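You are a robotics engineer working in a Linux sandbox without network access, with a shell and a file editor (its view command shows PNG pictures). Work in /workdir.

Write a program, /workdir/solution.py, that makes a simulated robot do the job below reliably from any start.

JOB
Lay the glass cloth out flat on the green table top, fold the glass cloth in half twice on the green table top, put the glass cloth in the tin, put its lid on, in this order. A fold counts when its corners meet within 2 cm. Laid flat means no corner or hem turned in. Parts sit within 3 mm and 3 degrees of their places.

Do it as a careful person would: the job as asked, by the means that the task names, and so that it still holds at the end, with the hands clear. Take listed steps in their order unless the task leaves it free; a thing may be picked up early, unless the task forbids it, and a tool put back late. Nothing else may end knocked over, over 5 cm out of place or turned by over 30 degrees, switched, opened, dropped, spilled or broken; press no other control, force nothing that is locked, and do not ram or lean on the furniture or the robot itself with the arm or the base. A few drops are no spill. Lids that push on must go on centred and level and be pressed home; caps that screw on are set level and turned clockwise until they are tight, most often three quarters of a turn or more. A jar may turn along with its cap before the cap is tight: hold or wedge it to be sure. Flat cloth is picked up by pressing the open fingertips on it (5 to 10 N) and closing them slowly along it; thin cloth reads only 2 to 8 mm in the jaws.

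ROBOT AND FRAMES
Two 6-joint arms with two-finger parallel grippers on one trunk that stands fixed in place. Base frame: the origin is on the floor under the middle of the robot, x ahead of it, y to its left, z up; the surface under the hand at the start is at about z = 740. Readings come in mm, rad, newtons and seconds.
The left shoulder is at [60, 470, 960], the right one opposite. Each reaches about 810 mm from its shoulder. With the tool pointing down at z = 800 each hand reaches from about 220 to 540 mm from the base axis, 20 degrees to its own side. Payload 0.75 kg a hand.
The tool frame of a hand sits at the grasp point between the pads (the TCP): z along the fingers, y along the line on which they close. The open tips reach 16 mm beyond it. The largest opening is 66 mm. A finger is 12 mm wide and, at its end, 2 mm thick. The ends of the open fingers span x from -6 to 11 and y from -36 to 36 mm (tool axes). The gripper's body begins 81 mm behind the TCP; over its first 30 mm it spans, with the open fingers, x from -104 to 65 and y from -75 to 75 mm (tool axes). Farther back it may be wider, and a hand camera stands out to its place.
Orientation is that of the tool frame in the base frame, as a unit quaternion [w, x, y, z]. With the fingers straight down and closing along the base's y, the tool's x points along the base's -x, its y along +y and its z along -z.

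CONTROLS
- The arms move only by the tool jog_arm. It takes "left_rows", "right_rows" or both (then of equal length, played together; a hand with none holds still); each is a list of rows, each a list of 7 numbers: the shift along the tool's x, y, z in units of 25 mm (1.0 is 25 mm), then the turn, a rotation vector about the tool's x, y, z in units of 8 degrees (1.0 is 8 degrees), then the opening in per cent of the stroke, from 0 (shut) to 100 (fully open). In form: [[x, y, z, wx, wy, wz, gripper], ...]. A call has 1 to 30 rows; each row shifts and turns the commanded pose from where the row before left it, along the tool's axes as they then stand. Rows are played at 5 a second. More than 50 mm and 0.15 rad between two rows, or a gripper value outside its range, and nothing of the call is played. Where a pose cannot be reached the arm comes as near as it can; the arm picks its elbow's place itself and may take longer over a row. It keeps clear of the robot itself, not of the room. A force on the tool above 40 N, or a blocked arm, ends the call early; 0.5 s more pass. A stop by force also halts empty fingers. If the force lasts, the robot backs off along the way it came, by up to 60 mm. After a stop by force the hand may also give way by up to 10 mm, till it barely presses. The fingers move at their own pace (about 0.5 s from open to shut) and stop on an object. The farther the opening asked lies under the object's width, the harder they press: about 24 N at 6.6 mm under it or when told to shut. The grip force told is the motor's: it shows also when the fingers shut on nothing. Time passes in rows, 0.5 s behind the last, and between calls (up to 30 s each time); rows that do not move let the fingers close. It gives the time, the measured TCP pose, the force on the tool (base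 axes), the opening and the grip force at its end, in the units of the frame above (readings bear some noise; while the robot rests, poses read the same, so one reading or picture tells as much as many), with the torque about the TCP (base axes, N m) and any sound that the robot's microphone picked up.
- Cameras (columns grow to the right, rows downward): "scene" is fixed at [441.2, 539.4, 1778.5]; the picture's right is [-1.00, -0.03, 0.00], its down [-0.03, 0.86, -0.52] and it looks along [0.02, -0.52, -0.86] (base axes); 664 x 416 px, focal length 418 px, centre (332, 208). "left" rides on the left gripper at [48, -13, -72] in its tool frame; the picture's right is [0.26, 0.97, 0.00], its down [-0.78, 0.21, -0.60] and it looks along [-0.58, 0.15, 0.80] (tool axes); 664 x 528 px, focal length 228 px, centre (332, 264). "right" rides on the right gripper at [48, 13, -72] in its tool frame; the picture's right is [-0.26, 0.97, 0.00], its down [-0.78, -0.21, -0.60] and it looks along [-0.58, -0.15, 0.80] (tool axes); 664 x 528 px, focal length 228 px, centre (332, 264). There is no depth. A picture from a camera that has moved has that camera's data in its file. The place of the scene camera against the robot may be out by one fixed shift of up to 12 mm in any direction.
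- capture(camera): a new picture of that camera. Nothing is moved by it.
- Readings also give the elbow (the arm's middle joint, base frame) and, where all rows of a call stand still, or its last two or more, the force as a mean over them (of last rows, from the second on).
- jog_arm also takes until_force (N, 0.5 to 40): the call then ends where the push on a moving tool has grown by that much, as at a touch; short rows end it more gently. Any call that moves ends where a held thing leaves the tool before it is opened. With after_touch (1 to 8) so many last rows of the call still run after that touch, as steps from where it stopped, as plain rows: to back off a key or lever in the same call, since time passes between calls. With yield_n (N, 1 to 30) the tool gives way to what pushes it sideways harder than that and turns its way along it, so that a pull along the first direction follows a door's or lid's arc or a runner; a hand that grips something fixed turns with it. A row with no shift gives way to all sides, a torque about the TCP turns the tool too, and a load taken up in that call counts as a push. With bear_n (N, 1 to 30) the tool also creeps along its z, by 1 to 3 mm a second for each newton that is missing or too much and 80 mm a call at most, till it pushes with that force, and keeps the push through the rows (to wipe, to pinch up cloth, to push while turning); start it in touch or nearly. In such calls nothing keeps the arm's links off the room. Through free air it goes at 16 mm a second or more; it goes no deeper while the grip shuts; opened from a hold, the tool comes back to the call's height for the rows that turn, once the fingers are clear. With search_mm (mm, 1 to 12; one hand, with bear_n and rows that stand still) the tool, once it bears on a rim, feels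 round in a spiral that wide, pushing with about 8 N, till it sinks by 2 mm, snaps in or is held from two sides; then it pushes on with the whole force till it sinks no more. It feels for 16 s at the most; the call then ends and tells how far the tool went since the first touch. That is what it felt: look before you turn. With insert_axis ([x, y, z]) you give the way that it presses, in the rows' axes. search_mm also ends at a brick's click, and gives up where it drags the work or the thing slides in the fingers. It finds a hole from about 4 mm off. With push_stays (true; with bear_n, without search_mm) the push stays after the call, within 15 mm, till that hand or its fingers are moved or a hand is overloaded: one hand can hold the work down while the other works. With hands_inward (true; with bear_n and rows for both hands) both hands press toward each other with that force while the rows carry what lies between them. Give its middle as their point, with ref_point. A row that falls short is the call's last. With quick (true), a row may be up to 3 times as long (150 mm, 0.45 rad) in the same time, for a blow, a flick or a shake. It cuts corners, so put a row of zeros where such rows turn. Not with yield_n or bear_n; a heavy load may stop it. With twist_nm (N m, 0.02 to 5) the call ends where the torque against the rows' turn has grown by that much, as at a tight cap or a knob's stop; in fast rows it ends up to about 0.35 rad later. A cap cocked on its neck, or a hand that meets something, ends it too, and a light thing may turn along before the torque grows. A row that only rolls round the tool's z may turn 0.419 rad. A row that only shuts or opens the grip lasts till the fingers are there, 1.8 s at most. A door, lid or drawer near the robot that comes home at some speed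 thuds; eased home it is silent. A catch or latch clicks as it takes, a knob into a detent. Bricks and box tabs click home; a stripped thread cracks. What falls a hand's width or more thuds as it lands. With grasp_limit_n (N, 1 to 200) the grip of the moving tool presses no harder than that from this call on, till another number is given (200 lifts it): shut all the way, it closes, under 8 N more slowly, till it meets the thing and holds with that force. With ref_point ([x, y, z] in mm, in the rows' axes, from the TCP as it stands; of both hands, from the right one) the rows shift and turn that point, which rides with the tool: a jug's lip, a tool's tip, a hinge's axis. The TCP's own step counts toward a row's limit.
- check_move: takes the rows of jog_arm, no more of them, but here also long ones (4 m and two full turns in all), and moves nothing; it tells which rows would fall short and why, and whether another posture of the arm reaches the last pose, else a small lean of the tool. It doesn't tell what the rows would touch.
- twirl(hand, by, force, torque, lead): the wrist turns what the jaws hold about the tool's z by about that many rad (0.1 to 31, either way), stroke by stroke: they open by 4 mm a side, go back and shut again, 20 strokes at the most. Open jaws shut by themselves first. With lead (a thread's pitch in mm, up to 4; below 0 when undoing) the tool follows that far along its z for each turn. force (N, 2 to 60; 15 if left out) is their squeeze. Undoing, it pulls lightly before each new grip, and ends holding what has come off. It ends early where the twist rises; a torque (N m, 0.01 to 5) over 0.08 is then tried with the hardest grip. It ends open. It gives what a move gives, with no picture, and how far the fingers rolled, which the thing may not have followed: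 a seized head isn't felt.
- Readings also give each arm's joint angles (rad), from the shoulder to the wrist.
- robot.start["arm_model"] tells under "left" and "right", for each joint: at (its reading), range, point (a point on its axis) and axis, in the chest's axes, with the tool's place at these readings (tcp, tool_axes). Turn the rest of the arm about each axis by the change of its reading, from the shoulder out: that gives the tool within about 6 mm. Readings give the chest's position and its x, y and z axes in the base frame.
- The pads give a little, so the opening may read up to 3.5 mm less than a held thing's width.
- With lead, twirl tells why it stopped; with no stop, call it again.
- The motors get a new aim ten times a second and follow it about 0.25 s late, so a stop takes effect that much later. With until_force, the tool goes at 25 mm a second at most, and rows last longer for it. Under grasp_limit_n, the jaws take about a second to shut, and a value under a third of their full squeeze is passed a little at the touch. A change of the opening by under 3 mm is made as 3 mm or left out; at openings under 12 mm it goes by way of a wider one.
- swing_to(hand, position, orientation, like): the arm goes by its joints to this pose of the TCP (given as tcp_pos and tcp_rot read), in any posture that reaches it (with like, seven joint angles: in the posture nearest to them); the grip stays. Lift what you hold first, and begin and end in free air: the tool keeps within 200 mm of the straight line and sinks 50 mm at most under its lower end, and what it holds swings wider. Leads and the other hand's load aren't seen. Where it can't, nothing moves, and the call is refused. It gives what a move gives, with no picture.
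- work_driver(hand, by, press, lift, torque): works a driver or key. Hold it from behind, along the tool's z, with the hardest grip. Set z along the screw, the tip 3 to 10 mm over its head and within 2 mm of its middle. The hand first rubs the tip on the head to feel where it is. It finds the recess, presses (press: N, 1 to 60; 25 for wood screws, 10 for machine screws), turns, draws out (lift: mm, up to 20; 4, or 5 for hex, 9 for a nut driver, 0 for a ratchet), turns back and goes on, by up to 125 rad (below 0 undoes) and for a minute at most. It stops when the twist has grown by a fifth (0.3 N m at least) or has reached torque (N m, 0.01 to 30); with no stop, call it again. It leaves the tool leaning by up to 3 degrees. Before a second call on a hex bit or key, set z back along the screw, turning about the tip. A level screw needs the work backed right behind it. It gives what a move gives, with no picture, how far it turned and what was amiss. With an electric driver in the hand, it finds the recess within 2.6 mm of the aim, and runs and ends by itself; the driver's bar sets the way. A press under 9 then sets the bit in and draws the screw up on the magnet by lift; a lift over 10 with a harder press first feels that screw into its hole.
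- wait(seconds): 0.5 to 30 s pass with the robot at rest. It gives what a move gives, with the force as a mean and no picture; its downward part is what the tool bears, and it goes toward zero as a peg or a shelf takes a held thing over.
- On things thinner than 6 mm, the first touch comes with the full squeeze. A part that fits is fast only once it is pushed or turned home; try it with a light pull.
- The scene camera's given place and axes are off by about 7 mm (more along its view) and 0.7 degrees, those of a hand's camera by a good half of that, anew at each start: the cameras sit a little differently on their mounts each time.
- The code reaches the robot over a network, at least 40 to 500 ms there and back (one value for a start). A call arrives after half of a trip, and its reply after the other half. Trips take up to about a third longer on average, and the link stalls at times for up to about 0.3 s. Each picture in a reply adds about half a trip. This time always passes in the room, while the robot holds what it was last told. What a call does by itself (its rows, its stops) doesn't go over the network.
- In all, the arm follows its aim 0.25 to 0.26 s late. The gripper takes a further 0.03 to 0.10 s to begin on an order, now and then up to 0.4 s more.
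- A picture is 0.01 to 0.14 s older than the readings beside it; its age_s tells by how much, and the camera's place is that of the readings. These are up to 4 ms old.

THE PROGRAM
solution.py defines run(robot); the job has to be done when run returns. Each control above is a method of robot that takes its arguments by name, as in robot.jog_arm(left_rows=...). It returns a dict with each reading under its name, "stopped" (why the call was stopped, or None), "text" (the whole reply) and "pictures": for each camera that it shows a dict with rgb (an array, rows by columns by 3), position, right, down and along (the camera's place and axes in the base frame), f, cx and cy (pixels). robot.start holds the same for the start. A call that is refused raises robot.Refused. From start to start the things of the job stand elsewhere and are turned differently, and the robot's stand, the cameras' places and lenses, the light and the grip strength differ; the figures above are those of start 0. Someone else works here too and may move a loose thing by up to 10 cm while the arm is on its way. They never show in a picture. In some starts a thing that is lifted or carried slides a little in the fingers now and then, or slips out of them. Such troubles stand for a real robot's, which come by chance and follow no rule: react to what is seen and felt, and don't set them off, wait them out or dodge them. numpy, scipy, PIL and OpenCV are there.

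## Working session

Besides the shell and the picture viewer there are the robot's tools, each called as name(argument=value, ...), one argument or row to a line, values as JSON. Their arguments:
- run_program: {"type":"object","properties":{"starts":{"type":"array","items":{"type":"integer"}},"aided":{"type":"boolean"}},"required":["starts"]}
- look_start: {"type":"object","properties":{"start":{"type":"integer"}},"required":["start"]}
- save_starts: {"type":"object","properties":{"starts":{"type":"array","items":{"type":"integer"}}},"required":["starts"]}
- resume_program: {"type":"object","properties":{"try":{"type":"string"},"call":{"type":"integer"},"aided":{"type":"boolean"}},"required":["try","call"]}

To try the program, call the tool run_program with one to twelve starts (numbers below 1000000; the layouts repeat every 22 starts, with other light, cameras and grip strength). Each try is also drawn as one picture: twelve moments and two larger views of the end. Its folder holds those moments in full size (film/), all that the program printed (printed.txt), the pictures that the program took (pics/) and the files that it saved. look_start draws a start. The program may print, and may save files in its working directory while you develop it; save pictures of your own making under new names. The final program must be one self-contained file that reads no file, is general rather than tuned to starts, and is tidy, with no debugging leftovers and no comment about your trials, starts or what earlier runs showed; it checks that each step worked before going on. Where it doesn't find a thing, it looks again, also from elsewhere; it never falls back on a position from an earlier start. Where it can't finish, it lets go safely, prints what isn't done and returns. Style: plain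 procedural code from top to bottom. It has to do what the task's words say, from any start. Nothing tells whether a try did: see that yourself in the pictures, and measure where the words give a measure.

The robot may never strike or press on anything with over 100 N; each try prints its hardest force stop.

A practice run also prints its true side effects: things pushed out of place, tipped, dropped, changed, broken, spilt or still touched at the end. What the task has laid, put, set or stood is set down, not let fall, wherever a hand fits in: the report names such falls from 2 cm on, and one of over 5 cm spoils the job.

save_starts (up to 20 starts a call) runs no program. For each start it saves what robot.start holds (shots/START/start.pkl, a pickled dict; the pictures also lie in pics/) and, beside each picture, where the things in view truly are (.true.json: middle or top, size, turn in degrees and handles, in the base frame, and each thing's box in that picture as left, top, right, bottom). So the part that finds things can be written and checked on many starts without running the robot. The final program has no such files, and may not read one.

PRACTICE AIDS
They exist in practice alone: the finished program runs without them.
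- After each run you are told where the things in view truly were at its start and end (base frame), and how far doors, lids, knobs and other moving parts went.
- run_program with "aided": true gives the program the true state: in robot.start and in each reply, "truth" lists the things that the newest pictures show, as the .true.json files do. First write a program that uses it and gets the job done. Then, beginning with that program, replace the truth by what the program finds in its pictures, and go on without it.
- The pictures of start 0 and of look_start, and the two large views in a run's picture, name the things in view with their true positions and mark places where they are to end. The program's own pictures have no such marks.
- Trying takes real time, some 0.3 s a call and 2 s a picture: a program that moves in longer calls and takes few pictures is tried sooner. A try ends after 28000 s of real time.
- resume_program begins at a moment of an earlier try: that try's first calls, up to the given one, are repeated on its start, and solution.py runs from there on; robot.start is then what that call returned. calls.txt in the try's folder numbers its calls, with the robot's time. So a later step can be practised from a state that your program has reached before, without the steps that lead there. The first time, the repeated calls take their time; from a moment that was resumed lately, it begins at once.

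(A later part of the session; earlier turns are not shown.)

```bash
cd /workdir; cat dev/parts/p2.py dev/parts/p3.py
```

```text
# ---------------------------------------------------------------- pictures

def colour_classes(shot):
    """Sort the pixels into green table, blue tinware and white or red cloth."""
    smooth = cv2.GaussianBlur(shot["rgb"].astype(np.float32), (0, 0), 0.7)
    log = np.log(smooth + 6)
    green = log[..., 1] - (log[..., 0] + log[..., 2]) / 2
    blue = log[..., 2] - log[..., 0]
    table = (green > 0.14) & (smooth[..., 1] > 70)
    if shot["camera"] not in state["table colour"] or table.mean() > 0.2:
        state["table colour"][shot["camera"]] = [
            np.median(channel[table]) for channel in (green, blue, smooth[..., 1])]
    green0, blue0, light = state["table colour"][shot["camera"]]
    shot["smooth"], shot["light"] = smooth, light
    shot["green"] = (green > green0 - 0.11) & (smooth[..., 1] > 0.2 * light)
    shot["blue"] = ~shot["green"] & (blue > blue0 + 0.14) & (smooth[..., 2] > 0.12 * light)
    shot["white"] = ~shot["green"] & (blue < blue0 + 0.06) & (smooth.max(axis=2) > 0.55 * light)


def prepare(camera, picture):
    shot = {"camera": camera, "rgb": picture["rgb"], "f": picture["f"],
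            "centre": np.array([picture["cx"], picture["cy"]], float),
            "position": np.array(picture["position"], float),
            "axes": np.array([picture[k] for k in ("right", "down", "along")], float).T}
    colour_classes(shot)
    if camera in HANDS:
        shot["tcp"], shot["tool"] = read_pose(camera)
        shot["lines"] = joint_lines(camera, shot["tcp"], shot["tool"])
        if grip_width(camera) > 60:
            measure_mount(shot)
    return shot


def snap(camera):
    reply = state["robot"].capture(camera=camera)
    record(camera, reply)  #D
    return prepare(camera, reply["pictures"][camera])


def camera_pose(shot):
    """The calibrated place and axes of the camera that took the picture."""
    camera = shot["camera"]
    offsets = state["offsets"][camera]
    if camera == "scene":
        turn = cv2.Rodrigues(np.radians(offsets[3:]))[0]
        return shot["position"] + offsets[:3], turn @ shot["axes"]
    turn, shift = misalignment(shot["lines"], offsets)
    position = shot["position"] + shot["tool"] @ state["mount"][camera]
    return turn @ position + shift, turn @ shot["axes"]


def project(shot, points, camera=None):
    position, axes = camera or camera_pose(shot)
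    seen = (points - position) @ axes
    return seen[..., :2] / np.maximum(seen[..., 2:], 1.0) * shot["f"] + shot["centre"]


def on_plane(shot, pixels, z):
    """Where the rays through these pixels meet the level plane at height z."""
    position, axes = camera_pose(shot)
    flat = (np.atleast_2d(pixels) - shot["centre"]) / shot["f"]
    rays = np.c_[flat, np.ones(len(flat))] @ axes.T
    return position[:2] + rays[:, :2] * (z - position[2]) / np.minimum(rays[:, 2:], -0.05)


def measure_mount(shot):
    """Learn how the camera sits on its hand from the open fingertips in the picture."""
    hand = shot["camera"]
    half = grip_width(hand) / 2 + 0.5
    tips = shot["tcp"] + np.array([[8.6, half, 16.7], [8.6, -half, 16.7]]) @ shot["tool"].T

    def seen_with(mount):
        return project(shot, tips, (shot["position"] + shot["tool"] @ mount, shot["axes"]))

    nominal, found = seen_with(np.zeros(3)), []
    for pixel, opposite in zip(nominal, nominal[::-1]):
        left, top = (pixel - 32).astype(int)
        window = shot["smooth"][top:top + 65, left:left + 65].max(axis=2)
        dark, bright = np.percentile(window, [6, 65])
        if dark > 0.6 * bright:
            return
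        rows, cols = np.nonzero(largest_blob(window < (dark + bright) / 2))
        end = np.argmax(0.6 * np.sign(opposite[0] - pixel[0]) * cols - rows)
        if min(cols[end], rows[end], 64 - cols[end]) < 3:
            return
        found.append([left + cols[end] + 0.5, top + rows[end] + 0.5])
    fit = least_squares(lambda mount: (seen_with(mount) - found).ravel(), np.zeros(3))
    if np.abs(fit.fun).max() < 2 and np.linalg.norm(fit.x) < 14:
        state["mounts seen"][hand].append(fit.x)
        state["mount"][hand] = np.median(state["mounts seen"][hand], axis=0)


def largest_blob(mask):
    count, labels, stats, _ = cv2.connectedComponentsWithStats(mask.astype(np.uint8))
    return labels == 1 + np.argmax(stats[1:, 4]) if count > 1 else mask


def outlines(mask):
    found, _ = cv2.findContours(mask.astype(np.uint8), cv2.RETR_EXTERNAL, cv2.CHAIN_APPROX_NONE)
    return sorted((c[:, 0] for c in found), key=cv2.contourArea, reverse=True)


def viewpoint(hand, target, distance, heading=None, low=0):
    """A pose from which the hand's camera sees the target clear of the fingers."""
    headings = [azimuth(hand, target)] if heading is None else [heading, azimuth(hand, target)]
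    for heading in headings:
        for tilt in range(low, 66, 3):
            axes = tool_axes(heading, tilt)
            lens = target - distance * axes @ unit([-0.085, 0.0, 1.0])
            tip = lens + axes @ (TIP - [48.0, 0.0, -72.0])
            if within_reach(hand, tip, axes):
                return tip, axes, STROKE
    raise Unfinished("a place is too far off to look at")


# ---------------------------------------------------------------- tin and lid

def solid(kind, place, lift=0.0):
    """Corners of the tin or of the lid's plate, standing at place (x, y, yaw)."""
    if kind == "tin":
        quarter, levels = [(TIN_HALF - 4.5, TIN_HALF), (TIN_HALF, TIN_HALF - 4.5)], (TABLE, TIN_RIM)
    else:
        quarter, levels = [(LID_HALF, LID_HALF)], (LID_PLATE - 2, LID_PLATE + 0.5)
    corners = np.array([[sx * x, sy * y, z + lift] for x, y in quarter
                        for sx in (1, -1) for sy in (1, -1) for z in levels])
    return corners @ about_z(place[2]).T + at(place, 0)


def hull_distance(corners, pixels):
    """Signed distance of each pixel from the convex outline of the corners."""
    hull = corners[cv2.convexHull(corners.astype(np.float32), returnPoints=False)[:, 0]]
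    sides = np.roll(hull, -1, axis=0) - hull
    normals = np.c_[sides[:, 1], -sides[:, 0]] / np.linalg.norm(sides, axis=1)[:, None]
    return (pixels @ normals.T - (normals * hull).sum(axis=1)).max(axis=1)


def blue_edge(shot, outline):
    """The parts of a blue blob's outline that border on the table, to a fraction of a pixel."""
    along = np.roll(outline, -4, axis=0) - np.roll(outline, 4, axis=0)
    normals = np.c_[-along[:, 1], along[:, 0]] / (np.linalg.norm(along, axis=1)[:, None] + 1e-9)
    probes = outline[:, None] + np.arange(-3, 4.1, 0.5)[:, None] * normals[:, None]
    rows, cols = probes[..., 1], probes[..., 0]
    blueness = shot["smooth"][..., 2] - shot["smooth"][..., 1]
    profile = map_coordinates(blueness, [rows, cols], order=1, mode="nearest")
    inner, outer = profile[:, :2].mean(axis=1), profile[:, -2:].mean(axis=1)
    on_table = map_coordinates(shot["green"].astype(np.uint8), [rows[:, -1], cols[:, -1]], order=0)
    share = np.clip((profile - outer[:, None]) / (inner - outer + 1e-6)[:, None], 0, 1)
    edge = outline + (share.sum(axis=1) * 0.5 - 3.25)[:, None] * normals + 0.5
    return edge[(on_table > 0) & (inner - outer > 15)]


def shows_knob(shot, place):
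    """Whether there is something dark where the knob of a lid at this place would be."""
    def brightness(radius, heights):
        probes = np.array([at(place[:2] + radius * direction(angle), z)
                           for angle in range(0, 360, 30) for z in heights])
        return map_coordinates(shot["smooth"][..., 2], project(shot, probes).T[::-1] - 0.5, order=1)

    note("knob", shot["camera"], place, np.percentile(brightness(6, (756, 764, 772)), 30) / np.median(brightness(45, [751])))  #D
    return np.percentile(brightness(6, (756, 764, 772)), 30) < 0.8 * np.median(brightness(45, [751]))


def find(shot, kind, near=None):
    """Fit the tin or the lid to the picture. Returns (place, edge pixels) or None."""
    top = TIN_RIM if kind == "tin" else LID_PLATE
    blobs = [c for c in outlines(shot["blue"]) if cv2.contourArea(c) > 150]
    edges = np.vstack([np.zeros((0, 2))] + [blue_edge(shot, c) for c in blobs])
    best = None
    for blob in blobs[:4]:
        spread = on_plane(shot, blob, top).astype(np.float32)
        middle, size, yaw = cv2.minAreaRect(spread)
        starts = [np.array([*middle, yaw])] if 120 < max(size) < 400 else []
        if near is not None and np.median(square_distance(spread, near)) < 170:
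            starts.append(np.array(near, float))
        for place in starts:
            for reach in (190, 165):
                edge = edges[square_distance(on_plane(shot, edges, top), place) < reach]
                if len(edge) < 60:
                    break
                edge = edge[::len(edge) // 150 + 1]
                fit = least_squares(lambda p: hull_distance(project(shot, solid(kind, p)), edge),
                                    place, loss="soft_l1", f_scale=0.5)
                place = fit.x
            else:
                scale = np.linalg.norm(camera_pose(shot)[0] - at(place, top)) / shot["f"]
                misfit = np.percentile(np.abs(fit.fun), 70) * scale
                local = (on_plane(shot, edge, top) - place[:2]) @ about_z(place[2])[:2, :2]
                sure = 0.1 < np.mean(np.abs(local[:, 0]) > np.abs(local[:, 1])) < 0.9
                if near is None:
                    likely = shows_knob(shot, place) == (kind == "lid")
                else:
                    likely = np.linalg.norm(place[:2] - near[:2]) < 150
                if sure and likely and misfit < 18 and (best is None or misfit < best[0]):
                    best = (misfit, place, edge[np.abs(fit.fun) * scale < 3 * misfit + 3])
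    note("find", shot["camera"], kind, best and best[:2], best and len(best[2]))  #D
    return best and best[1:]


def calibrate():
    """Fit the scene camera's pose and the joints' offsets to all sightings of tin and lid.

    A sighting is a thing at rest with its edges in pictures from several cameras.
    """
    sightings, cameras = state["sightings"], ("scene",) + HANDS
    spread = np.array([7, 7, 8, 0.45, 0.45, 0.45] + [1.5, 0.6, 0.6, 3.5, 2.5, 4.0] * 2)
    working = {}
    for hand in HANDS:
        tcp = at(state["shoulder"][hand][:2] + 500 * direction(-SIDE[hand] * 40), TABLE + 20)
        working[hand] = tcp, joint_lines(hand, tcp, tool_axes(0))

    def misfits(values):
        state["offsets"].update(zip(cameras, values[:18].reshape(3, 6)))
        terms = [0.3 * values[:18] / spread]
        for hand, (tcp, lines) in working.items():
            turn, shift = misalignment(lines, state["offsets"][hand])
            terms.append(0.3 * (turn @ tcp + shift - tcp) / 4.0)
        for sighting, place in zip(sightings, values[18:].reshape(-1, 3)):
            sighting["place"] = place
            for shot, edge in sighting["views"]:
                error = hull_distance(project(shot, solid(sighting["kind"], place)), edge)
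                terms.append(error / (1 + error ** 2) ** 0.25 * np.sqrt(25 / len(edge)))
        return np.concatenate(terms)

    first = np.concatenate([state["offsets"][c] for c in cameras] + [s["place"] for s in sightings])
    fit = least_squares(misfits, first, max_nfev=25)
    misfits(fit.x)
    note("calibrated", state["offsets"], state["mount"], [s["place"] for s in sightings], fit.cost)  #D


def find_table(shot):
    """The green top's extent: least and greatest x and y."""
    green = cv2.morphologyEx(shot["green"].astype(np.uint8), cv2.MORPH_OPEN, np.ones((5, 5)))
    rim = on_plane(shot, outlines(green)[0] + 0.5, TABLE)
    return np.percentile(rim, [3, 97], axis=0)


# ---------------------------------------------------------------- seeing the cloth

def table_view(shots, centre, half, cell, z=TABLE + 2):
    """A plan of the table about centre, each cell from the picture that sees it best.

    It holds the cloth's outline in steps of 1 mm, counter-clockwise, and for each
    point of it whether bare table is seen beside it.
    """
    steps = np.arange(-half, half + cell / 2, cell)
    grid = np.dstack(np.meshgrid(centre[0] + steps, centre[1] + steps, [z]))
    best, share = np.zeros((2,) + grid.shape[:2])
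    picture = np.zeros(grid.shape, np.uint8)  #D
    for shot in shots:
        pixels = (project(shot, grid) - 0.5).astype(np.float32)
        tinware = cv2.morphologyEx(shot["blue"].astype(np.uint8), cv2.MORPH_OPEN, np.ones((7, 7)))
        masks = shot["white"], shot["green"] | (tinware > 0)
        known = cv2.morphologyEx((masks[0] | masks[1]).astype(np.uint8), cv2.MORPH_OPEN, np.ones((3, 3)))
        white, green = (cv2.remap((mask * known).astype(np.float32), pixels, None, cv2.INTER_LINEAR)
                        for mask in masks)
        ray = camera_pose(shot)[0] - grid
        merit = (white + green > 0.8) * ray[..., 2] ** 2 / np.linalg.norm(ray, axis=2) ** 3
        picture[(merit > best) | (best == 0)] = cv2.remap(shot["rgb"], pixels, None, cv2.INTER_LINEAR)[(merit > best) | (best == 0)]  #D
        share = np.where(merit > best, white / (white + green + 1e-6), share)
        best = np.maximum(best, merit)
    on_top = np.all((grid[..., :2] > state["top"][0] - 3) & (grid[..., :2] < state["top"][1] + 3), axis=2)
    view = {"origin": grid[0, 0, :2], "cell": cell, "known": (best > 0) & on_top, "outline": None}
    view["rgb"] = picture  #D
    cloth = (view["known"] & (share > 0.5)).astype(np.uint8)
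    bare = (view["known"] & (share <= 0.5)).astype(np.uint8)
    size = 2 * int(1 + 4 / cell) + 1
    cloth = cv2.morphologyEx(cloth, cv2.MORPH_CLOSE, np.ones((size, size))) & (1 - bare)
    blobs = outlines(cloth)
    if not blobs or cv2.contourArea(blobs[0]) * cell ** 2 < 400:
        return view
    ring = blobs[0][::-1]
    seen = cv2.dilate(bare, np.ones((size + 4, size + 4)))[ring[:, 1], ring[:, 0]]
    ring = gaussian_filter1d(view["origin"] + cell * ring, 0.8, axis=0, mode="wrap")
    arc = np.r_[0, np.cumsum(np.linalg.norm(np.diff(ring, axis=0), axis=1))]
    even = np.arange(0.0, arc[-1])
    view["outline"] = np.c_[np.interp(even, arc, ring[:, 0]), np.interp(even, arc, ring[:, 1])]
    view["seen"] = np.interp(even, arc, seen) > 0.5
    moments = cv2.moments(view["outline"].astype(np.float32))
    view["area"] = moments["m00"]
    view["centre"] = np.array([moments["m10"], moments["m01"]]) / moments["m00"]
    return view


def opening_angles(outline, span):
    """The inner angle at each point of an outline, between the points span mm either side."""
    ahead = np.roll(outline, -span, axis=0) - outline
    behind = np.roll(outline, span, axis=0) - outline
    angles = (bearing(behind.T) - bearing(ahead.T)) % 360
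    return angles, bearing(ahead.T) + angles / 2


def corners_of(view, widest=150):
    """The pointed places of the cloth's outline."""
    outline = view["outline"]
    if outline is None:
        return []
    fine, _ = opening_angles(outline, 14)
    middle, inward = opening_angles(outline, 30)
    coarse, _ = opening_angles(outline, 60)
    pointed = (fine + middle) / 2
    corners = []
    for index in np.argsort(pointed):
        if pointed[index] > widest:
            break
        around = np.arange(index - 22, index + 23) % len(outline)
        if pointed[index] <= pointed[around].min() and view["seen"][around[10:-10]].mean() > 0.8:
            corners.append({"place": outline[index], "inward": inward[index], "index": index,
                            "angles": np.array([fine[index], middle[index], coarse[index]])})
    return corners
```

```bash
cd /workdir; cat dev/parts/p4.py dev/parts/p9.py dev/dbg.py
```

```text
# ---------------------------------------------------------------- the lid

def locate(kind):
    """The rough place of the tin or lid: from the scene camera, else from the hands."""
    found = find(snap("scene"), kind)
    if not found:
        park(HANDS)
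        found = find(snap("scene"), kind)
    for hand in HANDS:
        for y in (350, 150, -50):
            if not found:
                park([OTHER[hand]])
                travel({hand: viewpoint(hand, np.array([450.0, SIDE[hand] * y, TABLE]), 480)})
                found = find(snap(hand), kind)
    if not found:
        raise Unfinished("the %s is nowhere to be seen" % kind)
    return found[0]


def sight(kind, place, cameras):
    """Measure a thing with several cameras at once and calibrate them against it.

    Returns its place, or None if the first camera does not see it.
    """
    views = []
    for camera in cameras:
        shot = snap(camera)
        found = find(shot, kind, place)
        if found:
            views.append((shot, found[1]))
            place = found[0] if camera == cameras[0] else place
        elif camera == cameras[0]:
            return None
    state["sightings"].append({"kind": kind, "place": place, "views": views})
    calibrate()
    true_thing("tin" if kind == "tin" else "tin lid")  #D
    return state["sightings"][-1]["place"]


def measure_lid(hand, place):
    """Look at the lid from above with one hand and from the side with the other."""
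    for _ in range(3):
        target = at(place, LID_PLATE)
        travel({hand: viewpoint(hand, target, 400),
                OTHER[hand]: viewpoint(OTHER[hand], target, 560, low=39)})
        seen = sight("lid", place, (hand, OTHER[hand], "scene"))
        if seen is not None:
            return seen
        place = locate("lid")
    raise Unfinished("the lid cannot be measured")


def measure_tin(place):
    for _ in range(3):
        travel({"right": viewpoint("right", at(place, TIN_RIM), 380)})
        seen = sight("tin", place, ("right",))
        if seen is not None and np.linalg.norm(seen[:2] - place[:2]) < 45:
            state["tin"] = seen
            return
        place = locate("tin") if seen is None else seen
    raise Unfinished("the tin cannot be measured")


def holds_knob(hand):
    return abs(grip_width(hand) - KNOB_WIDTH) < 4.5


def take_knob(hand, place):
    """Grip the lid by its knob. Returns where the lid lay."""
    for _ in range(5):
        heading = azimuth(hand, place)
        tilt = least_tilt(hand, at(place, KNOB_TOP), heading, margin=12)
        if tilt is None:
            raise Unfinished("the lid is out of reach")
        axes = tool_axes(heading, tilt)
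        travel({hand: (at(place, KNOB_TOP + 75), axes, STROKE)})
        found = find(snap(hand), "lid", place)
        true_thing("tin lid")  #D
        if not found or np.linalg.norm(found[0][:2] - place[:2]) > 25:
            place = found[0] if found else locate("lid")
            continue
        place = found[0]
        tip = at(place, KNOB_TOP - 9) + 8 * axes[:, 2]
        move({hand: (tip + 8 * UP, axes, STROKE)}, speed=150)
        home_in({hand: tip}, tolerance=2.0)
        set_grip([hand], 0)
        if holds_knob(hand):
            return place
        set_grip([hand], STROKE)
        move({hand: (tip + 90 * UP, axes, STROKE)})
    raise Unfinished("the lid's knob cannot be gripped")


def lid_carried_to(hand, place, goals):
    """The hand's pose that puts the gripped lid on the first goal (x, y, yaw) within reach."""
    tip, axes = pose_of(hand)
    axes = aim_of(hand)[1]
    for goal in goals:
        turns = wrapped(goal[2] - place[2], 90) + np.array([0, -90, 90])
        wanted = azimuth(hand, goal) - bearing(-axes[:, 0])
        for turn in sorted(turns, key=lambda t: abs(wrapped(t - wanted))):
            end = at(goal, 0) + about_z(turn) @ (tip - at(place, 0)), about_z(turn) @ axes
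            if within_reach(hand, *end) and within_reach(hand, end[0] + 30 * UP, end[1]):
                return end
    raise Unfinished("there is no place for the lid within reach")


def shift_lid(hand, place, goals):
    """Move the lid over the table to one of the goals, low enough not to fall."""
    for _ in range(4):
        place = take_knob(hand, place)
        tip, axes = lid_carried_to(hand, place, goals)
        follow({hand: [(aim_of(hand)[0] + 28 * UP, None, None), (tip + 24 * UP, axes, None)]}, speed=150)
        carried = holds_knob(hand)
        if carried:
            move({hand: (tip - 7 * UP, axes, None)}, speed=60)
        set_grip([hand], STROKE)
        move({hand: (tip + 95 * UP, axes, STROKE)})
        found = find(snap(hand), "lid", at(tip, goals[0][2]))
        true_thing("tin lid")  #D
        place = found[0] if found else locate("lid")
        if np.linalg.norm(place[:2] - tip[:2]) < 25 and abs(wrapped(place[2] - goals[0][2], 90)) < 12:
            return place
    raise Unfinished("the lid cannot be moved")


def make_room():
    """Find the things, choose where the cloth is to lie and put the lid aside."""
    park(HANDS)
    lid, tin = locate("lid"), locate("tin")
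    lid = measure_lid("left", lid)
    measure_tin(tin)
    state["top"] = find_table(snap("scene"))
    side = state["top"][1, 1] - LID_HALF - 6
    nearest = solid("tin", state["tin"])[:, 1].max() + CLOTH / 2 + 28
    state["middle"] = max(nearest, min(0.0, side - LID_HALF - CLOTH / 2 - 42))
    note("top", state["top"], "middle", state["middle"])  #D
    if solid("lid", lid)[:, 1].min() < state["middle"] + CLOTH / 2 + 60:
        y = min(side, state["middle"] + CLOTH / 2 + LID_HALF + 90)
        lid = shift_lid("left", lid, [np.array([x, y, 0.0]) for x in (450, 490, 410, 530, 570)])
    state["lid"] = lid


# ---------------------------------------------------------------- the job

def begin(robot):
    start = robot.start
    state.clear()
    state.update({"robot": robot, "readings": start, "sightings": [], "table colour": {},
                  "offsets": {camera: np.zeros(6) for camera in ("scene",) + HANDS},
                  "mount": {hand: np.zeros(3) for hand in HANDS},
                  "mounts seen": {hand: [] for hand in HANDS}})
    state["shoulder"] = {hand: np.add(start["chest position"], start["arm_model"][hand]["point"][1])
                         for hand in HANDS}
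    state["aim"] = {hand: read_pose(hand) for hand in HANDS}
    state["opening"] = {hand: 100.0 for hand in HANDS}
    for hand in HANDS:
        prepare(hand, start["pictures"][hand])


# ---- debugging only
import pickle as _pk, time as _tm, os as _os
_D={'caps':[],'t0':_tm.time(),'truth':{},'log':None}
def _fmt(x):
    if isinstance(x,np.ndarray): return '['+' '.join(_fmt(v) for v in x)+']'
    if isinstance(x,(float,np.floating)): return '%.1f'%x if abs(x)>=3 else '%.2f'%x
    if isinstance(x,(list,tuple)): return '('+' '.join(_fmt(v) for v in x)+')'
    if isinstance(x,dict): return ' '.join('%s=%s'%(k,_fmt(v)) for k,v in x.items())
    return str(x)
def note(*a):
    if _D['log'] is None: _D['log']=open(_os.environ.get('DLOG','log.txt'),'a')
    _D['log'].write('%5.1f '%state.get('readings',{}).get('time',0)+' '.join(_fmt(x) for x in a)+'\n'); _D['log'].flush()
def trace(hands):
    r=state['readings']; _D['calls']=_D.get('calls',0)+1
    for h in hands:
        p,R=pose_of(h); a=aim_of(h)[0]
        note('  .',h[0],p,'lag',p-a,'hd %.0f tl %.0f'%(bearing(-R[:,0]),np.degrees(np.arcsin(-R[2,0]))),'F',np.array(r[h+'_force']),'g',r[h+'_grip_width'],'w%.0f'%(_tm.time()-_D['t0']))
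def record(camera,reply):
    for t in reply.get('truth') or []:
        if 'centre' in t: _D['truth'][t['name']]=t
    _D['caps'].append(dict(cam=camera,truth=reply.get('truth'),read={k:v for k,v in state['readings'].items() if k not in('pictures','text','truth','arm_model')},pic={k:v for k,v in reply['pictures'][camera].items() if k!='rgb'},
       cal=dict(offsets={k:v.copy() for k,v in state['offsets'].items()},mount=dict(state['mount']),tin=state.get('tin'),top=state.get('top'))))
    _pk.dump(_D['caps'],open('caps.pkl','wb'))
def true_cloth(tag,fresh=False):
    if fresh: record('scene',state['robot'].capture(camera='scene'))
    c=_D['truth'].get('glass cloth')
    if c: note('TRUE',tag,'open',c['lies_open'],'top',c['top_z'],np.array(c['own_corners']).astype(int).tolist())
    return c and np.array(c['own_corners'])
def true_thing(name):
    t=_D['truth'].get(name)
    if t: note('TRUE',name,t['centre'],t['yaw'],'tilt',t['tilt'])
def draw(tag,view,marks=(),lines=()):
    im=view['rgb'].copy(); im[~view['known']]//=2
    def px(p): return tuple(int(round(v)) for v in ((np.array(p[:2])-view['origin'])/view['cell']))
    if view.get('outline') is not None:
        for p in view['outline']: 
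            u=px(p)
            if 0<=u[1]<im.shape[0] and 0<=u[0]<im.shape[1]: im[u[1],u[0]]=(255,255,0)
    for m in marks: cv2.circle(im,px(m),3,(255,0,255),1)
    for a,b in lines: cv2.line(im,px(a),px(b),(0,0,255),1)
    c=_D['truth'].get('glass cloth')
    im=cv2.resize(im,(330,330),interpolation=cv2.INTER_AREA if im.shape[0]>330 else cv2.INTER_LINEAR); k=330/view['rgb'].shape[0]
    im=np.ascontiguousarray(im.transpose(1,0,2)[::-1,::-1])
    if c:
        for i,p in enumerate(c['own_corners']):
            u=px(p); u=(int(330-u[1]*k),int(330-u[0]*k)); cv2.drawMarker(im,u,(0,0,0),cv2.MARKER_CROSS,7); cv2.putText(im,str(i),(u[0]+3,u[1]-3),0,.4,(0,0,0))
    _D['n']=_D.get('n',0)+1
    cv2.imwrite('%s%03d_%s.png'%(_os.environ.get('DPRE','d'),_D['n'],tag),im[...,::-1])
def dump_state(tag):
    _pk.dump({k:v for k,v in state.items() if k not in('robot','sightings','readings')},open('state_%s.pkl'%tag,'wb')); note('STATE',tag)
def start_no():
    return int(_os.getcwd().split('start')[-1].split('_')[0])
def resume(robot,path):
    state.clear(); state.update(_pk.load(open(path,'rb'))); state.update(robot=robot,readings=robot.start,sightings=[])
    state['aim']={h:read_pose(h) for h in HANDS}
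    state['opening']={h:(0. if grip_width(h)<14 else min(100.,grip_width(h)/.65)) for h in HANDS}
def variant(name):
    for k in range(999):
        try: _os.makedirs('/workdir/cnt/%s_%d'%(name,k)); note('VARIANT',k); return k
        except FileExistsError: pass
def closeup(tag,hand,place,half=70):
    draw(tag,table_view([snap(hand)],np.array(place[:2],float),half,0.5))
```

```bash
cd /workdir; cat dev/parts/p5.py
```

```text
# ---------------------------------------------------------------- handling the cloth

NEAR_HEM = 245.0
PINCH = {"along": 13.0, "across": 9.0, "opening": 32.0, "release": 0}


def survey(centre=None):
    """Look at the whole cloth with both hands; returns its plan."""
    for attempt in range(4):
        if centre is None:
            if attempt:
                park(HANDS)
            view = table_view([snap("scene")], state["top"].mean(axis=0), 510, 3.0)
            if view["outline"] is None or view["area"] < 0.08 * CLOTH ** 2:
                continue
            centre = view["centre"]
        travel({hand: viewpoint(hand, at(centre + [0, SIDE[hand] * 125], TABLE), 370,
                                heading=-SIDE[hand] * 90, low=15) for hand in HANDS})
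        view = table_view([snap(camera) for camera in HANDS + ("scene",)], centre, 330, 1.5)
        true_cloth("survey")  #D
        if view["outline"] is None or view["area"] < 0.12 * CLOTH ** 2:
            centre = None
        elif np.linalg.norm(view["centre"] - centre) > 70 and attempt < 3:
            centre = view["centre"]
        else:
            return view
    raise Unfinished("the cloth is nowhere to be seen")


def corner_spot(corner, toward, care):
    """How to pinch a corner whose hem runs about toward that bearing.

    A spot tells the place on the outline, the bearing along which the fingers close,
    the way from the place to the fingertips and how much the bearing matters.
    """
    turn = 45 * np.sign(wrapped(toward - corner["inward"]))
    along, across = corner["inward"] + turn, corner["inward"] - turn
    return dict(corner, closing=along, care=care, opening=PINCH["opening"],
                inset=PINCH["along"] * direction(along) + PINCH["across"] * direction(across))


def as_hem(left, right):
    """Two corners as the ends of one hem: their spots by the hand that is to take each."""
    run = left["place"] - right["place"]
    care = 1.0 if np.linalg.norm(run) > 250 else 0.3
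    return {"left": corner_spot(left, bearing(-run), care), "right": corner_spot(right, bearing(run), care)}


def plan_pinch(spots):
    """The tool axes with which the hands can pinch their spots together, or None."""
    tips = {hand: at(spot["place"] + spot["inset"], TABLE) for hand, spot in spots.items()}
    ways = {hand: postures(hand, tips[hand], spot["closing"] + 90, lambda turn, tilt: (
        tilt ** 2 / 30 + 0.3 * abs(tilt) + spot["care"] * abs(wrapped(turn, 180))), 40, 10)
        for hand, spot in spots.items()}
    plan = keep_apart(tips, ways)
    return plan and plan[0]


def over(spot, axes):
    return at(spot["place"] + spot["inset"], TABLE + 75) - at(axes[:, 2], 0) * 60, axes, STROKE


def corner_below(hand, spot):
    """Find the corner of a spot again from close by. Returns the spot as seen, or None."""
    view = table_view([snap(hand)], spot["place"], 110, 0.7)
    costs = [(np.linalg.norm(c["place"] - spot["place"]) + 0.3 * c["angles"][:2].mean()
              + 0.3 * abs(wrapped(c["inward"] - spot["inward"])), k, c)
             for k, c in enumerate(corners_of(view, widest=160))
             if np.linalg.norm(c["place"] - spot["place"]) < 40
             and abs(wrapped(c["inward"] - spot["inward"])) < 60]
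    draw("hover" + hand[0], view, [spot["place"]], [(c["place"], c["place"] + 20 * direction(c["inward"])) for _, _, c in sorted(costs)[:1]])  #D
    note("corner", hand, spot["place"], costs and min(costs)[2])  #D
    if costs:
        return dict(spot, place=min(costs)[2]["place"])
    return edge_below(hand, spot, view)


def edge_below(hand, spot, view=None):
    """Find the edge at a spot again from close by. Returns the spot as seen, or None."""
    view = view or table_view([snap(hand)], spot["place"], 110, 0.7)
    if view["outline"] is None or not view["seen"].any():
        return None
    edge = view["outline"][view["seen"]]
    nearest = edge[np.argmin(np.linalg.norm(edge - spot["place"], axis=1))]
    draw("edge" + hand[0], view, [spot["place"], nearest])  #D
    note("edge", hand, spot["place"], nearest)  #D
    inward = direction(spot["inward"])
    if np.linalg.norm(nearest - spot["place"]) < 18:
        return dict(spot, place=spot["place"] + (nearest - spot["place"]) @ inward * inward)
    return None


def holds_cloth(hand):
    return 0.35 < grip_width(hand) < 14


def upward_force(hand):
    return state["readings"].get(hand + "_mean force", state["readings"][hand + "_force"])[2]


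def press(places, force):
    """Lower the fingertips from just over the table until they push on it with that force."""
    free = {hand: upward_force(hand) for hand in places}
    spring = {hand: (np.linalg.norm(place - state["shoulder"][hand][:2]) / 430) ** 2
              for hand, place in places.items()}
    depths = {hand: force * (0.25 + spring[hand]) - 2 for hand in places}
    for _ in range(4):
        move({hand: (at(places[hand], TABLE - depths[hand]), None, None) for hand in places},
             speed=50, rest=3)
        weak = [hand for hand in places if upward_force(hand) - free[hand] < force]
        note("pressed", {hand: (pose_of(hand)[0] - at(place, TABLE), upward_force(hand) - free[hand]) for hand, place in places.items()})  #D
        if not weak:
            break
        depths.update({hand: depths[hand] + 2 + 2 * spring[hand] for hand in weak})


def pinch(spots, axes):
    """Press the open fingertips on the cloth and close them.

    A first descent shows how far the arms trail; the second comes the same way and allows for it.
    """
    def descend(places, **options):
        follow({hand: [(at(place + 9 * direction(azimuth(hand, place) + 90), TABLE + 38),
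                        axes[hand], spots[hand]["opening"]),
                       (at(place, TABLE + 20), None, None), (at(place, TABLE + 9), None, None)]
                for hand, place in places.items()}, speed=130, **options)

    aims = {hand: spot["place"] + spot["inset"] for hand, spot in spots.items()}
    descend(aims)
    places = {hand: 2 * aim - pose_of(hand)[0][:2] for hand, aim in aims.items()}
    descend(places, rest=3)
    note("landing", {hand: pose_of(hand)[0] - at(aim, TABLE) for hand, aim in aims.items()})  #D
    press(places, 5.0)
    [snap(hand) for hand in aims if PRESS_PICS]  #D
    set_grip(spots, 0)
    [snap(hand) for hand in aims if PRESS_PICS]  #D
    move({hand: (at(place, TABLE + 12), None, None) for hand, place in places.items()}, speed=60)


def take(spots, look):
    """Look closely at spots and pinch them. Returns whether all are held."""
    axes = plan_pinch(spots)
    if not axes or not travel({hand: over(spots[hand], axes[hand]) for hand in spots}, height=865.0):
        return False
    spots = {hand: look(hand, spot) for hand, spot in spots.items()}
    if not all(spots.values()):
        return False
    if not all(within_reach(hand, at(spot["place"] + spot["inset"], TABLE), axes[hand])
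               for hand, spot in spots.items()):
        axes = plan_pinch(spots)
        if not axes:
            return False
    pinch(spots, axes)
    for _ in range(2):
        empty = [hand for hand in spots if not holds_cloth(hand)]
        if not empty:
            break
        note("EMPTY", empty)  #D
        move({hand: over(spots[hand], axes[hand]) for hand in empty})
        for hand in empty:
            spot = look(hand, spots[hand]) or spots[hand]
            spots[hand] = dict(spot, opening=spot["opening"] + 12,
                               inset=spot["inset"] + 5 * direction(spot["inward"]))
        pinch({hand: spots[hand] for hand in empty}, axes)
    if all(holds_cloth(hand) for hand in spots):
        return True
    let_go(spots)
    return False


def let_go(hands):
    """Open the fingers just over the table and draw them up out of the cloth."""
    tips = {hand: aim_of(hand)[0][:2] for hand in hands}
    if len(hands) == 2 and PINCH["release"] == 1:
        move({hand: (at(tips[hand], TABLE + 6), None, None) for hand in hands}, speed=100, rest=3)
        press(tips, 3.0)
        set_grip(hands, 50)
    elif len(hands) == 2 and PINCH["release"] == 2:
        move({hand: (at(tips[hand], TABLE + 3), None, None) for hand in hands}, speed=100)
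        set_grip(hands, 24)
        move({hand: (at(tips[hand] + 38 * unit(tips[hand] - tips[OTHER[hand]]), TABLE + 8), None, None) for hand in hands}, speed=70)
    else:
        move({hand: (at(tips[hand], TABLE + 3), None, None) for hand in hands}, speed=100)
        set_grip(hands, 34)
    move({hand: (at(aim_of(hand)[0], TABLE + 90), None, None) for hand in hands}, speed=150)


def plan_carry(stations, start=None):
    """Paths through stations (tips by hand) that twist the held cloth least, and their cost.

    Stations out of reach are left out; the cost is then endless.
    """
    poses = dict(start or {hand: aim_of(hand) for hand in stations[0]})
    paths, total = {hand: [] for hand in poses}, 0.0
    grip = {hand: bearing(-axes[:, 0]) for hand, (_, axes) in poses.items()}

    def run_of(tips):
        return bearing(tips["left"] - tips["right"]) if len(tips) == 2 else 0.0

    first_run = run_of({hand: tip for hand, (tip, _) in poses.items()})
    for tips in stations:
        ways = {}
        for hand, (_, axes) in poses.items():
            wanted = grip[hand] + run_of(tips) - first_run
            turned = wrapped(bearing(-axes[:, 0]) - wanted)
            tilted = np.degrees(np.arcsin(-axes[2, 0]))
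            ways[hand] = postures(hand, tips[hand], wanted, lambda turn, tilt: (
                0.45 * abs(tilt) + 0.5 * abs(turn) + 0.4 * np.hypot(turn - turned, tilt - tilted)), 76)
        plan = keep_apart(tips, ways)
        total += plan[1] if plan else np.inf
        if plan:
            for hand in poses:
                poses[hand] = tips[hand], plan[0][hand]
                paths[hand].append((*poses[hand], None))
    return paths, total


def carry(stations, speed):
    """Take the held cloth through stations. Returns whether it is still held."""
    paths, _ = plan_carry(stations)
    if all(paths.values()):
        follow(paths, speed)
    return all(holds_cloth(hand) for hand in paths)


def dragging(ends, back, drop):
    """Stations on which cloth that hangs down by drop is dragged out from ends + back to ends."""
    return [{hand: at(end[:2] + share * np.asarray(back), TABLE + 6 + rise * drop)
             for hand, end in ends.items()} for share, rise in
            ((1.0, 1.11), (0.98, 1.02), (0.75, 0.82), (0.5, 0.55), (0.25, 0.24), (0.1, 0.07), (0.03, 0.01), (0, 0))]


def abreast(x, z, span):
    """Tips for both hands holding a hem crosswise, z over the table."""
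    return {hand: np.array([x, state["middle"] + SIDE[hand] * span / 2, TABLE + z]) for hand in HANDS}


def hands_apart():
    return np.linalg.norm(pose_of("left")[0] - pose_of("right")[0])


# ---------------------------------------------------------------- laying it flat

def flatness_faults(view):
    """What keeps the cloth from counting as flat; empty if nothing does."""
    corners = sorted(corners_of(view, widest=125), key=lambda corner: corner["index"])
    if len(corners) != 4:
        return "%d corners show" % len(corners)
    outline, faults = view["outline"], set()
    for corner, following in zip(corners, corners[1:] + corners[:1]):
        hem = following["place"] - corner["place"]
        stretch = np.roll(outline, -corner["index"], axis=0)
        stretch = stretch[:(following["index"] - corner["index"]) % len(outline)]
        bulge = (stretch - corner["place"]) @ unit([hem[1], -hem[0]])
        note("hem", corner["place"], np.linalg.norm(hem), bulge.min(), bulge.max(), corner["angles"])  #D
        if abs(np.linalg.norm(hem) - CLOTH) > 20 or np.abs(bulge).max() > 12:
            faults.add("a hem is short or bent")
        if corner["angles"][1] > 104:
            faults.add("a corner is blunt")
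    return ", ".join(faults)


def bluntness(corner):
    return np.maximum(corner["angles"] - 95, 0).mean()


def likely_hems(view, luck, hung):
    """The pairs of corners that most likely end one hem, the best first.

    In a heap the corners nearest the robot lie free. After the cloth has been laid,
    the corners that hung down (far: 1, near: -1) are cleaner than those that were held.
    """
    corners, around = corners_of(view), len(view["outline"])
    heaped = view["area"] < 0.45 * CLOTH ** 2
    for corner in corners:
        ahead = corner["place"][0] - view["centre"][0]
        corner["doubt"] = luck() + (0.5 * bluntness(corner) + 0.4 * ahead if heaped else
                                    bluntness(corner) - 0.025 * ahead * hung)
    options = []
    for left in corners:
        for right in corners:
            gap = left["place"] - right["place"]
            apart = abs(wrapped(left["index"] - right["index"], around)) / around
            askew = abs(wrapped(bearing(gap) - 90))
            if 60 < np.linalg.norm(gap) < CLOTH + 25 and askew < 115:
                options.append((left["doubt"] + right["doubt"] + 0.2 * askew
                                + 200 * max(abs(apart - 0.23) - 0.05, 0), as_hem(left, right)))
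    options.sort(key=lambda option: option[0])
    note("options", [(o[0], o[1]["left"]["place"], o[1]["right"]["place"]) for o in options[:3]])  #D
    draw("survey", view, [c["place"] for c in corners], [(o[1]["left"]["place"], o[1]["right"]["place"]) for o in options[:1]])  #D
    return [hem for _, hem in options[:5]]


def length_of(hem):
    return np.linalg.norm(hem["left"]["place"] - hem["right"]["place"])


def pull_corner(pulls):
    """Do the cheapest of the pulls (cost, corner, where to) that a hand can."""
    for _, corner, end in sorted(pulls, key=lambda pull: pull[0]):
        if (end[0] < NEAR_HEM + 25 or square_distance(end, state["tin"]) < TIN_HALF + 35
                or square_distance(end, state["lid"]) < LID_HALF + 25):
            continue
        spot = dict(corner, closing=corner["inward"] + 90, care=0.3, opening=44.0,
                    inset=22 * direction(corner["inward"]))
        for hand in sorted(HANDS, key=lambda hand: -SIDE[hand] * (corner["place"][1] + end[1])):
            axes, stations = plan_pinch({hand: spot}), [{hand: at(end, TABLE + 20)}]
            if axes and plan_carry(stations, {hand: over(spot, axes[hand])[:2]})[1] < np.inf:
                note("pull", hand, corner["place"], end)  #D
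                park([OTHER[hand]])
                if take({hand: spot}, corner_below):
                    carry([{hand: aim_of(hand)[0] + 35 * UP}] + stations, 120)
                    let_go([hand])
                return
    raise Unfinished("the cloth is out of reach")


def part_corners(view, hem):
    """Draw one end of a hem away from the other, so that there is room for both hands."""
    pulls = []
    for hand, corner in hem.items():
        for angle in range(0, 360, 20):
            for length in (90, 130):
                end = corner["place"] + length * direction(angle)
                gain = (np.linalg.norm(end - hem[OTHER[hand]]["place"])
                        + 0.3 * np.linalg.norm(end - view["centre"]))
                remote = np.linalg.norm(end - [330.0, state["middle"] / 2])
                pulls.append((bluntness(corner) - gain + 0.3 * remote, corner, end))
    pull_corner(pulls)


def fetch_cloth(view, luck):
    """Draw the cloth by one corner toward where both hands reach it."""
    way = np.array([410.0, state["middle"] / 2]) - view["centre"]
    way = way if np.linalg.norm(way) > 40 else 90 * direction(180 + 10 * luck())
    pull_corner([(0.3 * bluntness(corner) - (corner["place"] - view["centre"]) @ unit(way) + luck(),
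                  corner, np.maximum(corner["place"] + way + 25 * unit(way), [NEAR_HEM + 30, -np.inf]))
                 for corner in corners_of(view, widest=165)])


def stretch_hem():
    """Lift the cloth clear of the table and part the hands until its hem is just taut."""
    tips = {hand: aim_of(hand)[0] for hand in HANDS}
    span = min(hands_apart() - 12, CLOTH - 75)
    middle = (tips["left"] + tips["right"]) / 2
    lifted = {hand: middle + span / 2 * unit(tips[hand] - middle) + 80 * UP for hand in HANDS}
    held = carry([lifted, abreast(440, 200, span), abreast(440, 400, span)], 220)
    while held and span < CLOTH + 50:
        span += 24 if span < CLOTH - 90 else 12
        held = carry([abreast(440, 400, span)], 120)
        note("span", span, hands_apart(), span - hands_apart())  #D
        if span - hands_apart() > 14:
            return hands_apart() + 2
    return span


def lay_out(span, inward, short):
    """Drag the hanging cloth onto the table, toward the robot or away from it, and let go.

    Laid short, its far hem ends up nearer the robot. Returns about where its centre lies.
    """
    near = NEAR_HEM + PINCH["across"]
    if inward:
        runs = [(x, near) for x in range(520 if short else 700, 400, -20)]
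    else:
        runs = [(near - 10, x) for x in range(615, 400, -15)]
    for start, end in runs:
        stations = dragging(abreast(end, 0, span), [start - end, 0], CLOTH)
        if plan_carry([stations[0], stations[-1]])[1] < 260:
            break
    note("lay", start, end)  #D
    carry(stations[:1], 200)
    true_cloth("hang", True)  #D
    carry(stations[1:], 200)
    let_go(HANDS)
    return np.array([end + (1 if inward else -1) * min(abs(start - end), CLOTH) / 2, state["middle"]])


def lay_flat():
    """Hang the cloth by a hem and drag it out, until it lies flat. Returns its plan."""
    generator = np.random.default_rng(0)
    centre, hung = None, 0
    for attempt in range(FLAT_TRIES):
        def luck():
            return generator.normal(0, 0.5 * attempt)

        view = survey(centre)
        faults = flatness_faults(view)
        note("ROUND", attempt, "area", view["area"] / CLOTH ** 2, faults)  #D
        faults = round_hook(attempt, faults)  #D
        if not faults:
            draw("flat", view)  #D
            return view
        hems, centre = likely_hems(view, luck, hung), view["centre"]
        hem = next((hem for hem in hems if plan_pinch(hem)), None)
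        spread = view["area"] > 0.6 * CLOTH ** 2
        if hems and length_of(hems[0]) < 150 and abs(centre[1] - state["middle"] / 2) < 170:
            part_corners(view, hems[0])
        elif hem is None or not spread and hem is not hems[0]:
            fetch_cloth(view, luck)
            centre, hung = None, 0
        elif take(hem, corner_below):
            run = hem["left"]["place"] - hem["right"]["place"]
            inward = not spread or (centre - hem["right"]["place"]) @ [run[1], -run[0]] > 0
            span = stretch_hem()
            if not all(holds_cloth(hand) for hand in HANDS):  #D
                note("SLIPPED")  #D
            centre, hung = lay_out(span, inward, hem is not hems[0]), 1 if inward else -1
    raise Unfinished("the cloth does not come to lie flat")
```

```bash
cd /workdir; cat dev/parts/p6.py; cat dev/x4.py; cat dev/x3.py 2>/dev/null | head -120; cat dev/lg.sh dev/m.py
```

```text
# ---------------------------------------------------------------- folding

FOLD = {"scoop": True}


def four_corners(view):
    """The corners of a rectangle of cloth: near left, near right, far right, far left."""
    outline = view["outline"]
    return np.array([outline[np.argmax(outline @ way)] for way in ([-1, 1], [-1, -1], [1, -1], [1, 1])])


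def edge_spot(first, second, scoop):
    """How to pinch the middle of an edge that runs counter-clockwise from first to second."""
    inward = bearing(second - first) + 90
    return {"place": (first + second) / 2, "inward": inward, "care": 1.0,
            "closing": inward if scoop else inward + 90, "opening": 40.0 if scoop else 44.0,
            "inset": 12 * direction(inward)}


def fold_along(spots, ends, way):
    """Lift the cloth by both ends of its middle line and drag it out, doubled, that way."""
    if not take(spots, edge_below):
        return False
    tips = {hand: pose_of(hand)[0] for hand in HANDS}
    middle, run = (tips["left"] + tips["right"]) / 2, unit(tips["left"] - tips["right"])
    span = hands_apart() - (14 if spots["left"]["closing"] == spots["left"]["inward"] else 0)
    lifted = [{hand: at(middle + SIDE[hand] * span / 2 * run, TABLE + z) for hand in HANDS} for z in (40, 120, 205)]
    centre, line = ends
    stations = dragging({hand: centre + SIDE[hand] * span / 2 * direction(line) for hand in HANDS},
                        -(CLOTH / 2 + 40) * direction(way), CLOTH / 2 + 5)
    carry(lifted + stations[:1], 120)
    true_cloth("fold hang", True)  #D
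    [snap(hand) for hand in HANDS]  #D
    held = carry(stations[1:], 140)
    let_go(HANDS)
    return held


def first_fold(view):
    near_left, near_right, far_right, far_left = four_corners(view)
    spots = {"left": edge_spot(far_left, near_left, FOLD["scoop"]), "right": edge_spot(near_right, far_right, FOLD["scoop"])}
    return fold_along(spots, (np.array([NEAR_HEM + 22, state["middle"]]), 90), 180)


def second_fold(view):
    near_left, near_right, far_right, far_left = four_corners(view)
    near, far = edge_spot(near_left, near_right, True), edge_spot(far_right, far_left, True)
    y = max(85.0, solid("tin", state["tin"])[:, 1].max() + CLOTH / 2 + 70)
    y = min(y, solid("lid", state["lid"])[:, 1].min() - 35)
    for spots, line in (({"left": far, "right": near}, 0), ({"left": near, "right": far}, 180)):
        if plan_pinch(spots):
            return fold_along(spots, (np.array([NEAR_HEM + 95, y]), line), 90)
    return False

FLAT_TRIES=8; PRESS_PICS=True
V=[(13,9,32,0),(13,9,32,2),(24,10,40,1),(10,9,40,2),(8,9,30,0),(13,9,32,1)]
def round_hook(attempt,faults):
    PINCH.update(zip(('along','across','opening','release'),V[(start_no()+attempt//2)%len(V)])); note('VAR',PINCH)
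    return faults or ('again' if attempt<4 else '')
def held_closeups(tag):
    true_cloth(tag,True)
    for h in HANDS: closeup(tag+h[0],h,_D['rel'][h])
_lg=let_go
def let_go(hands):
    _D['rel']={h:pose_of(h)[0][:2] for h in hands}; _lg(hands)
    if len(hands)==2:
        move({h:(None,None,STROKE) for h in hands}); held_closeups('rel')
def run(robot):
    begin(robot)
    FOLD['scoop']=start_no()%2==0
    try:
        make_room()
        dump_state('room')
        try: view=lay_flat()
        except Unfinished as e:
            note('UNFINISHED',e); view=survey(); draw('last',view)
        dump_state('flat'); PINCH['release']=0
        if view['area']>.9*CLOTH**2:
            note('FOLD1',FOLD,first_fold(view))
            view=survey(np.array([NEAR_HEM+CLOTH/4+15,state['middle']])); draw('fold1',view,four_corners(view)); dump_state('fold1')
            note('FOLD2',second_fold(view))
            view=survey(); draw('fold2',view,four_corners(view))
    except Unfinished as e:
        note('UNFINISHED',e)
    dump_state('end')
FLAT_TRIES=5; PRESS_PICS=True
V=[(13,8,30,0),(18,9,30,0),(12,12,32,45),(10,7,24,0)]
VS={0:0,1:1,2:2,3:3,4:0,5:1,7:2,9:3,13:0,16:1,18:2,20:3}
def near_closeups(tag):
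    oc=true_cloth(tag,True); P={h:np.array([NEAR_HEM+20,state['middle']+SIDE[h]*155]) for h in HANDS}
    move({h:over(P[h],aim_of(h)[1]) for h in HANDS})
    for h in HANDS: closeup(tag+h[0],h,P[h])
_lay=lay_down
def lay_down(span):
    _lay(span); near_closeups('rel')
def run(robot):
    begin(robot)
    PINCH.update(zip(('along','across','opening','turn'),V[VS[start_no()%22]])); note(PINCH)
    try:
        make_room()
        dump_state('room')
        view=lay_flat()
        dump_state('flat')
        note('FOLD1',first_fold(view))
        near_closeups('fold')
        draw('last',survey(np.array([NEAR_HEM+CLOTH/4,state['middle']])))
    except Unfinished as e:
        note('UNFINISHED',e)
        try: draw('last',survey(np.array([NEAR_HEM+CLOTH/2,state['middle']])))
        except Unfinished: pass
    dump_state('end')
#!/bin/bash
# lg.sh run starts... : compact log
r=$1; shift
for s in "$@"; do echo "== $s"; grep -E "${G:-ROUND|EMPTY|SLIP|LOST|UNFIN|FOLD|pull|TRUE (hang|fold)|corner .*\(\)$}" runs/${r}_start$s/log.txt | cut -c1-${W:-130}; done
import sys,cv2,numpy as np,glob
# montage: out cols scale files...
out,cols,sc=sys.argv[1],int(sys.argv[2]),float(sys.argv[3])
ims=[]
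for f in sys.argv[4:]:
    crop=None
    if '@' in f: f,c=f.split('@'); crop=[int(x) for x in c.split(',')]
    im=cv2.imread(f)
    if crop: im=im[crop[1]:crop[3],crop[0]:crop[2]]
    im=cv2.resize(im,None,fx=sc,fy=sc,interpolation=cv2.INTER_AREA if sc<1 else cv2.INTER_CUBIC)
    cv2.putText(im,f.split('/')[-1][:-4],(3,12),0,.42,(0,255,255),1)
    ims.append(im)
H=max(i.shape[0] for i in ims);W=max(i.shape[1] for i in ims)
rows=(len(ims)+cols-1)//cols
M=np.zeros((rows*H,cols*W,3),np.uint8)
for k,im in enumerate(ims): M[k//cols*H:k//cols*H+im.shape[0],k%cols*W:k%cols*W+im.shape[1]]=im
cv2.imwrite('/workdir/view/'+out+'.png',M)
```

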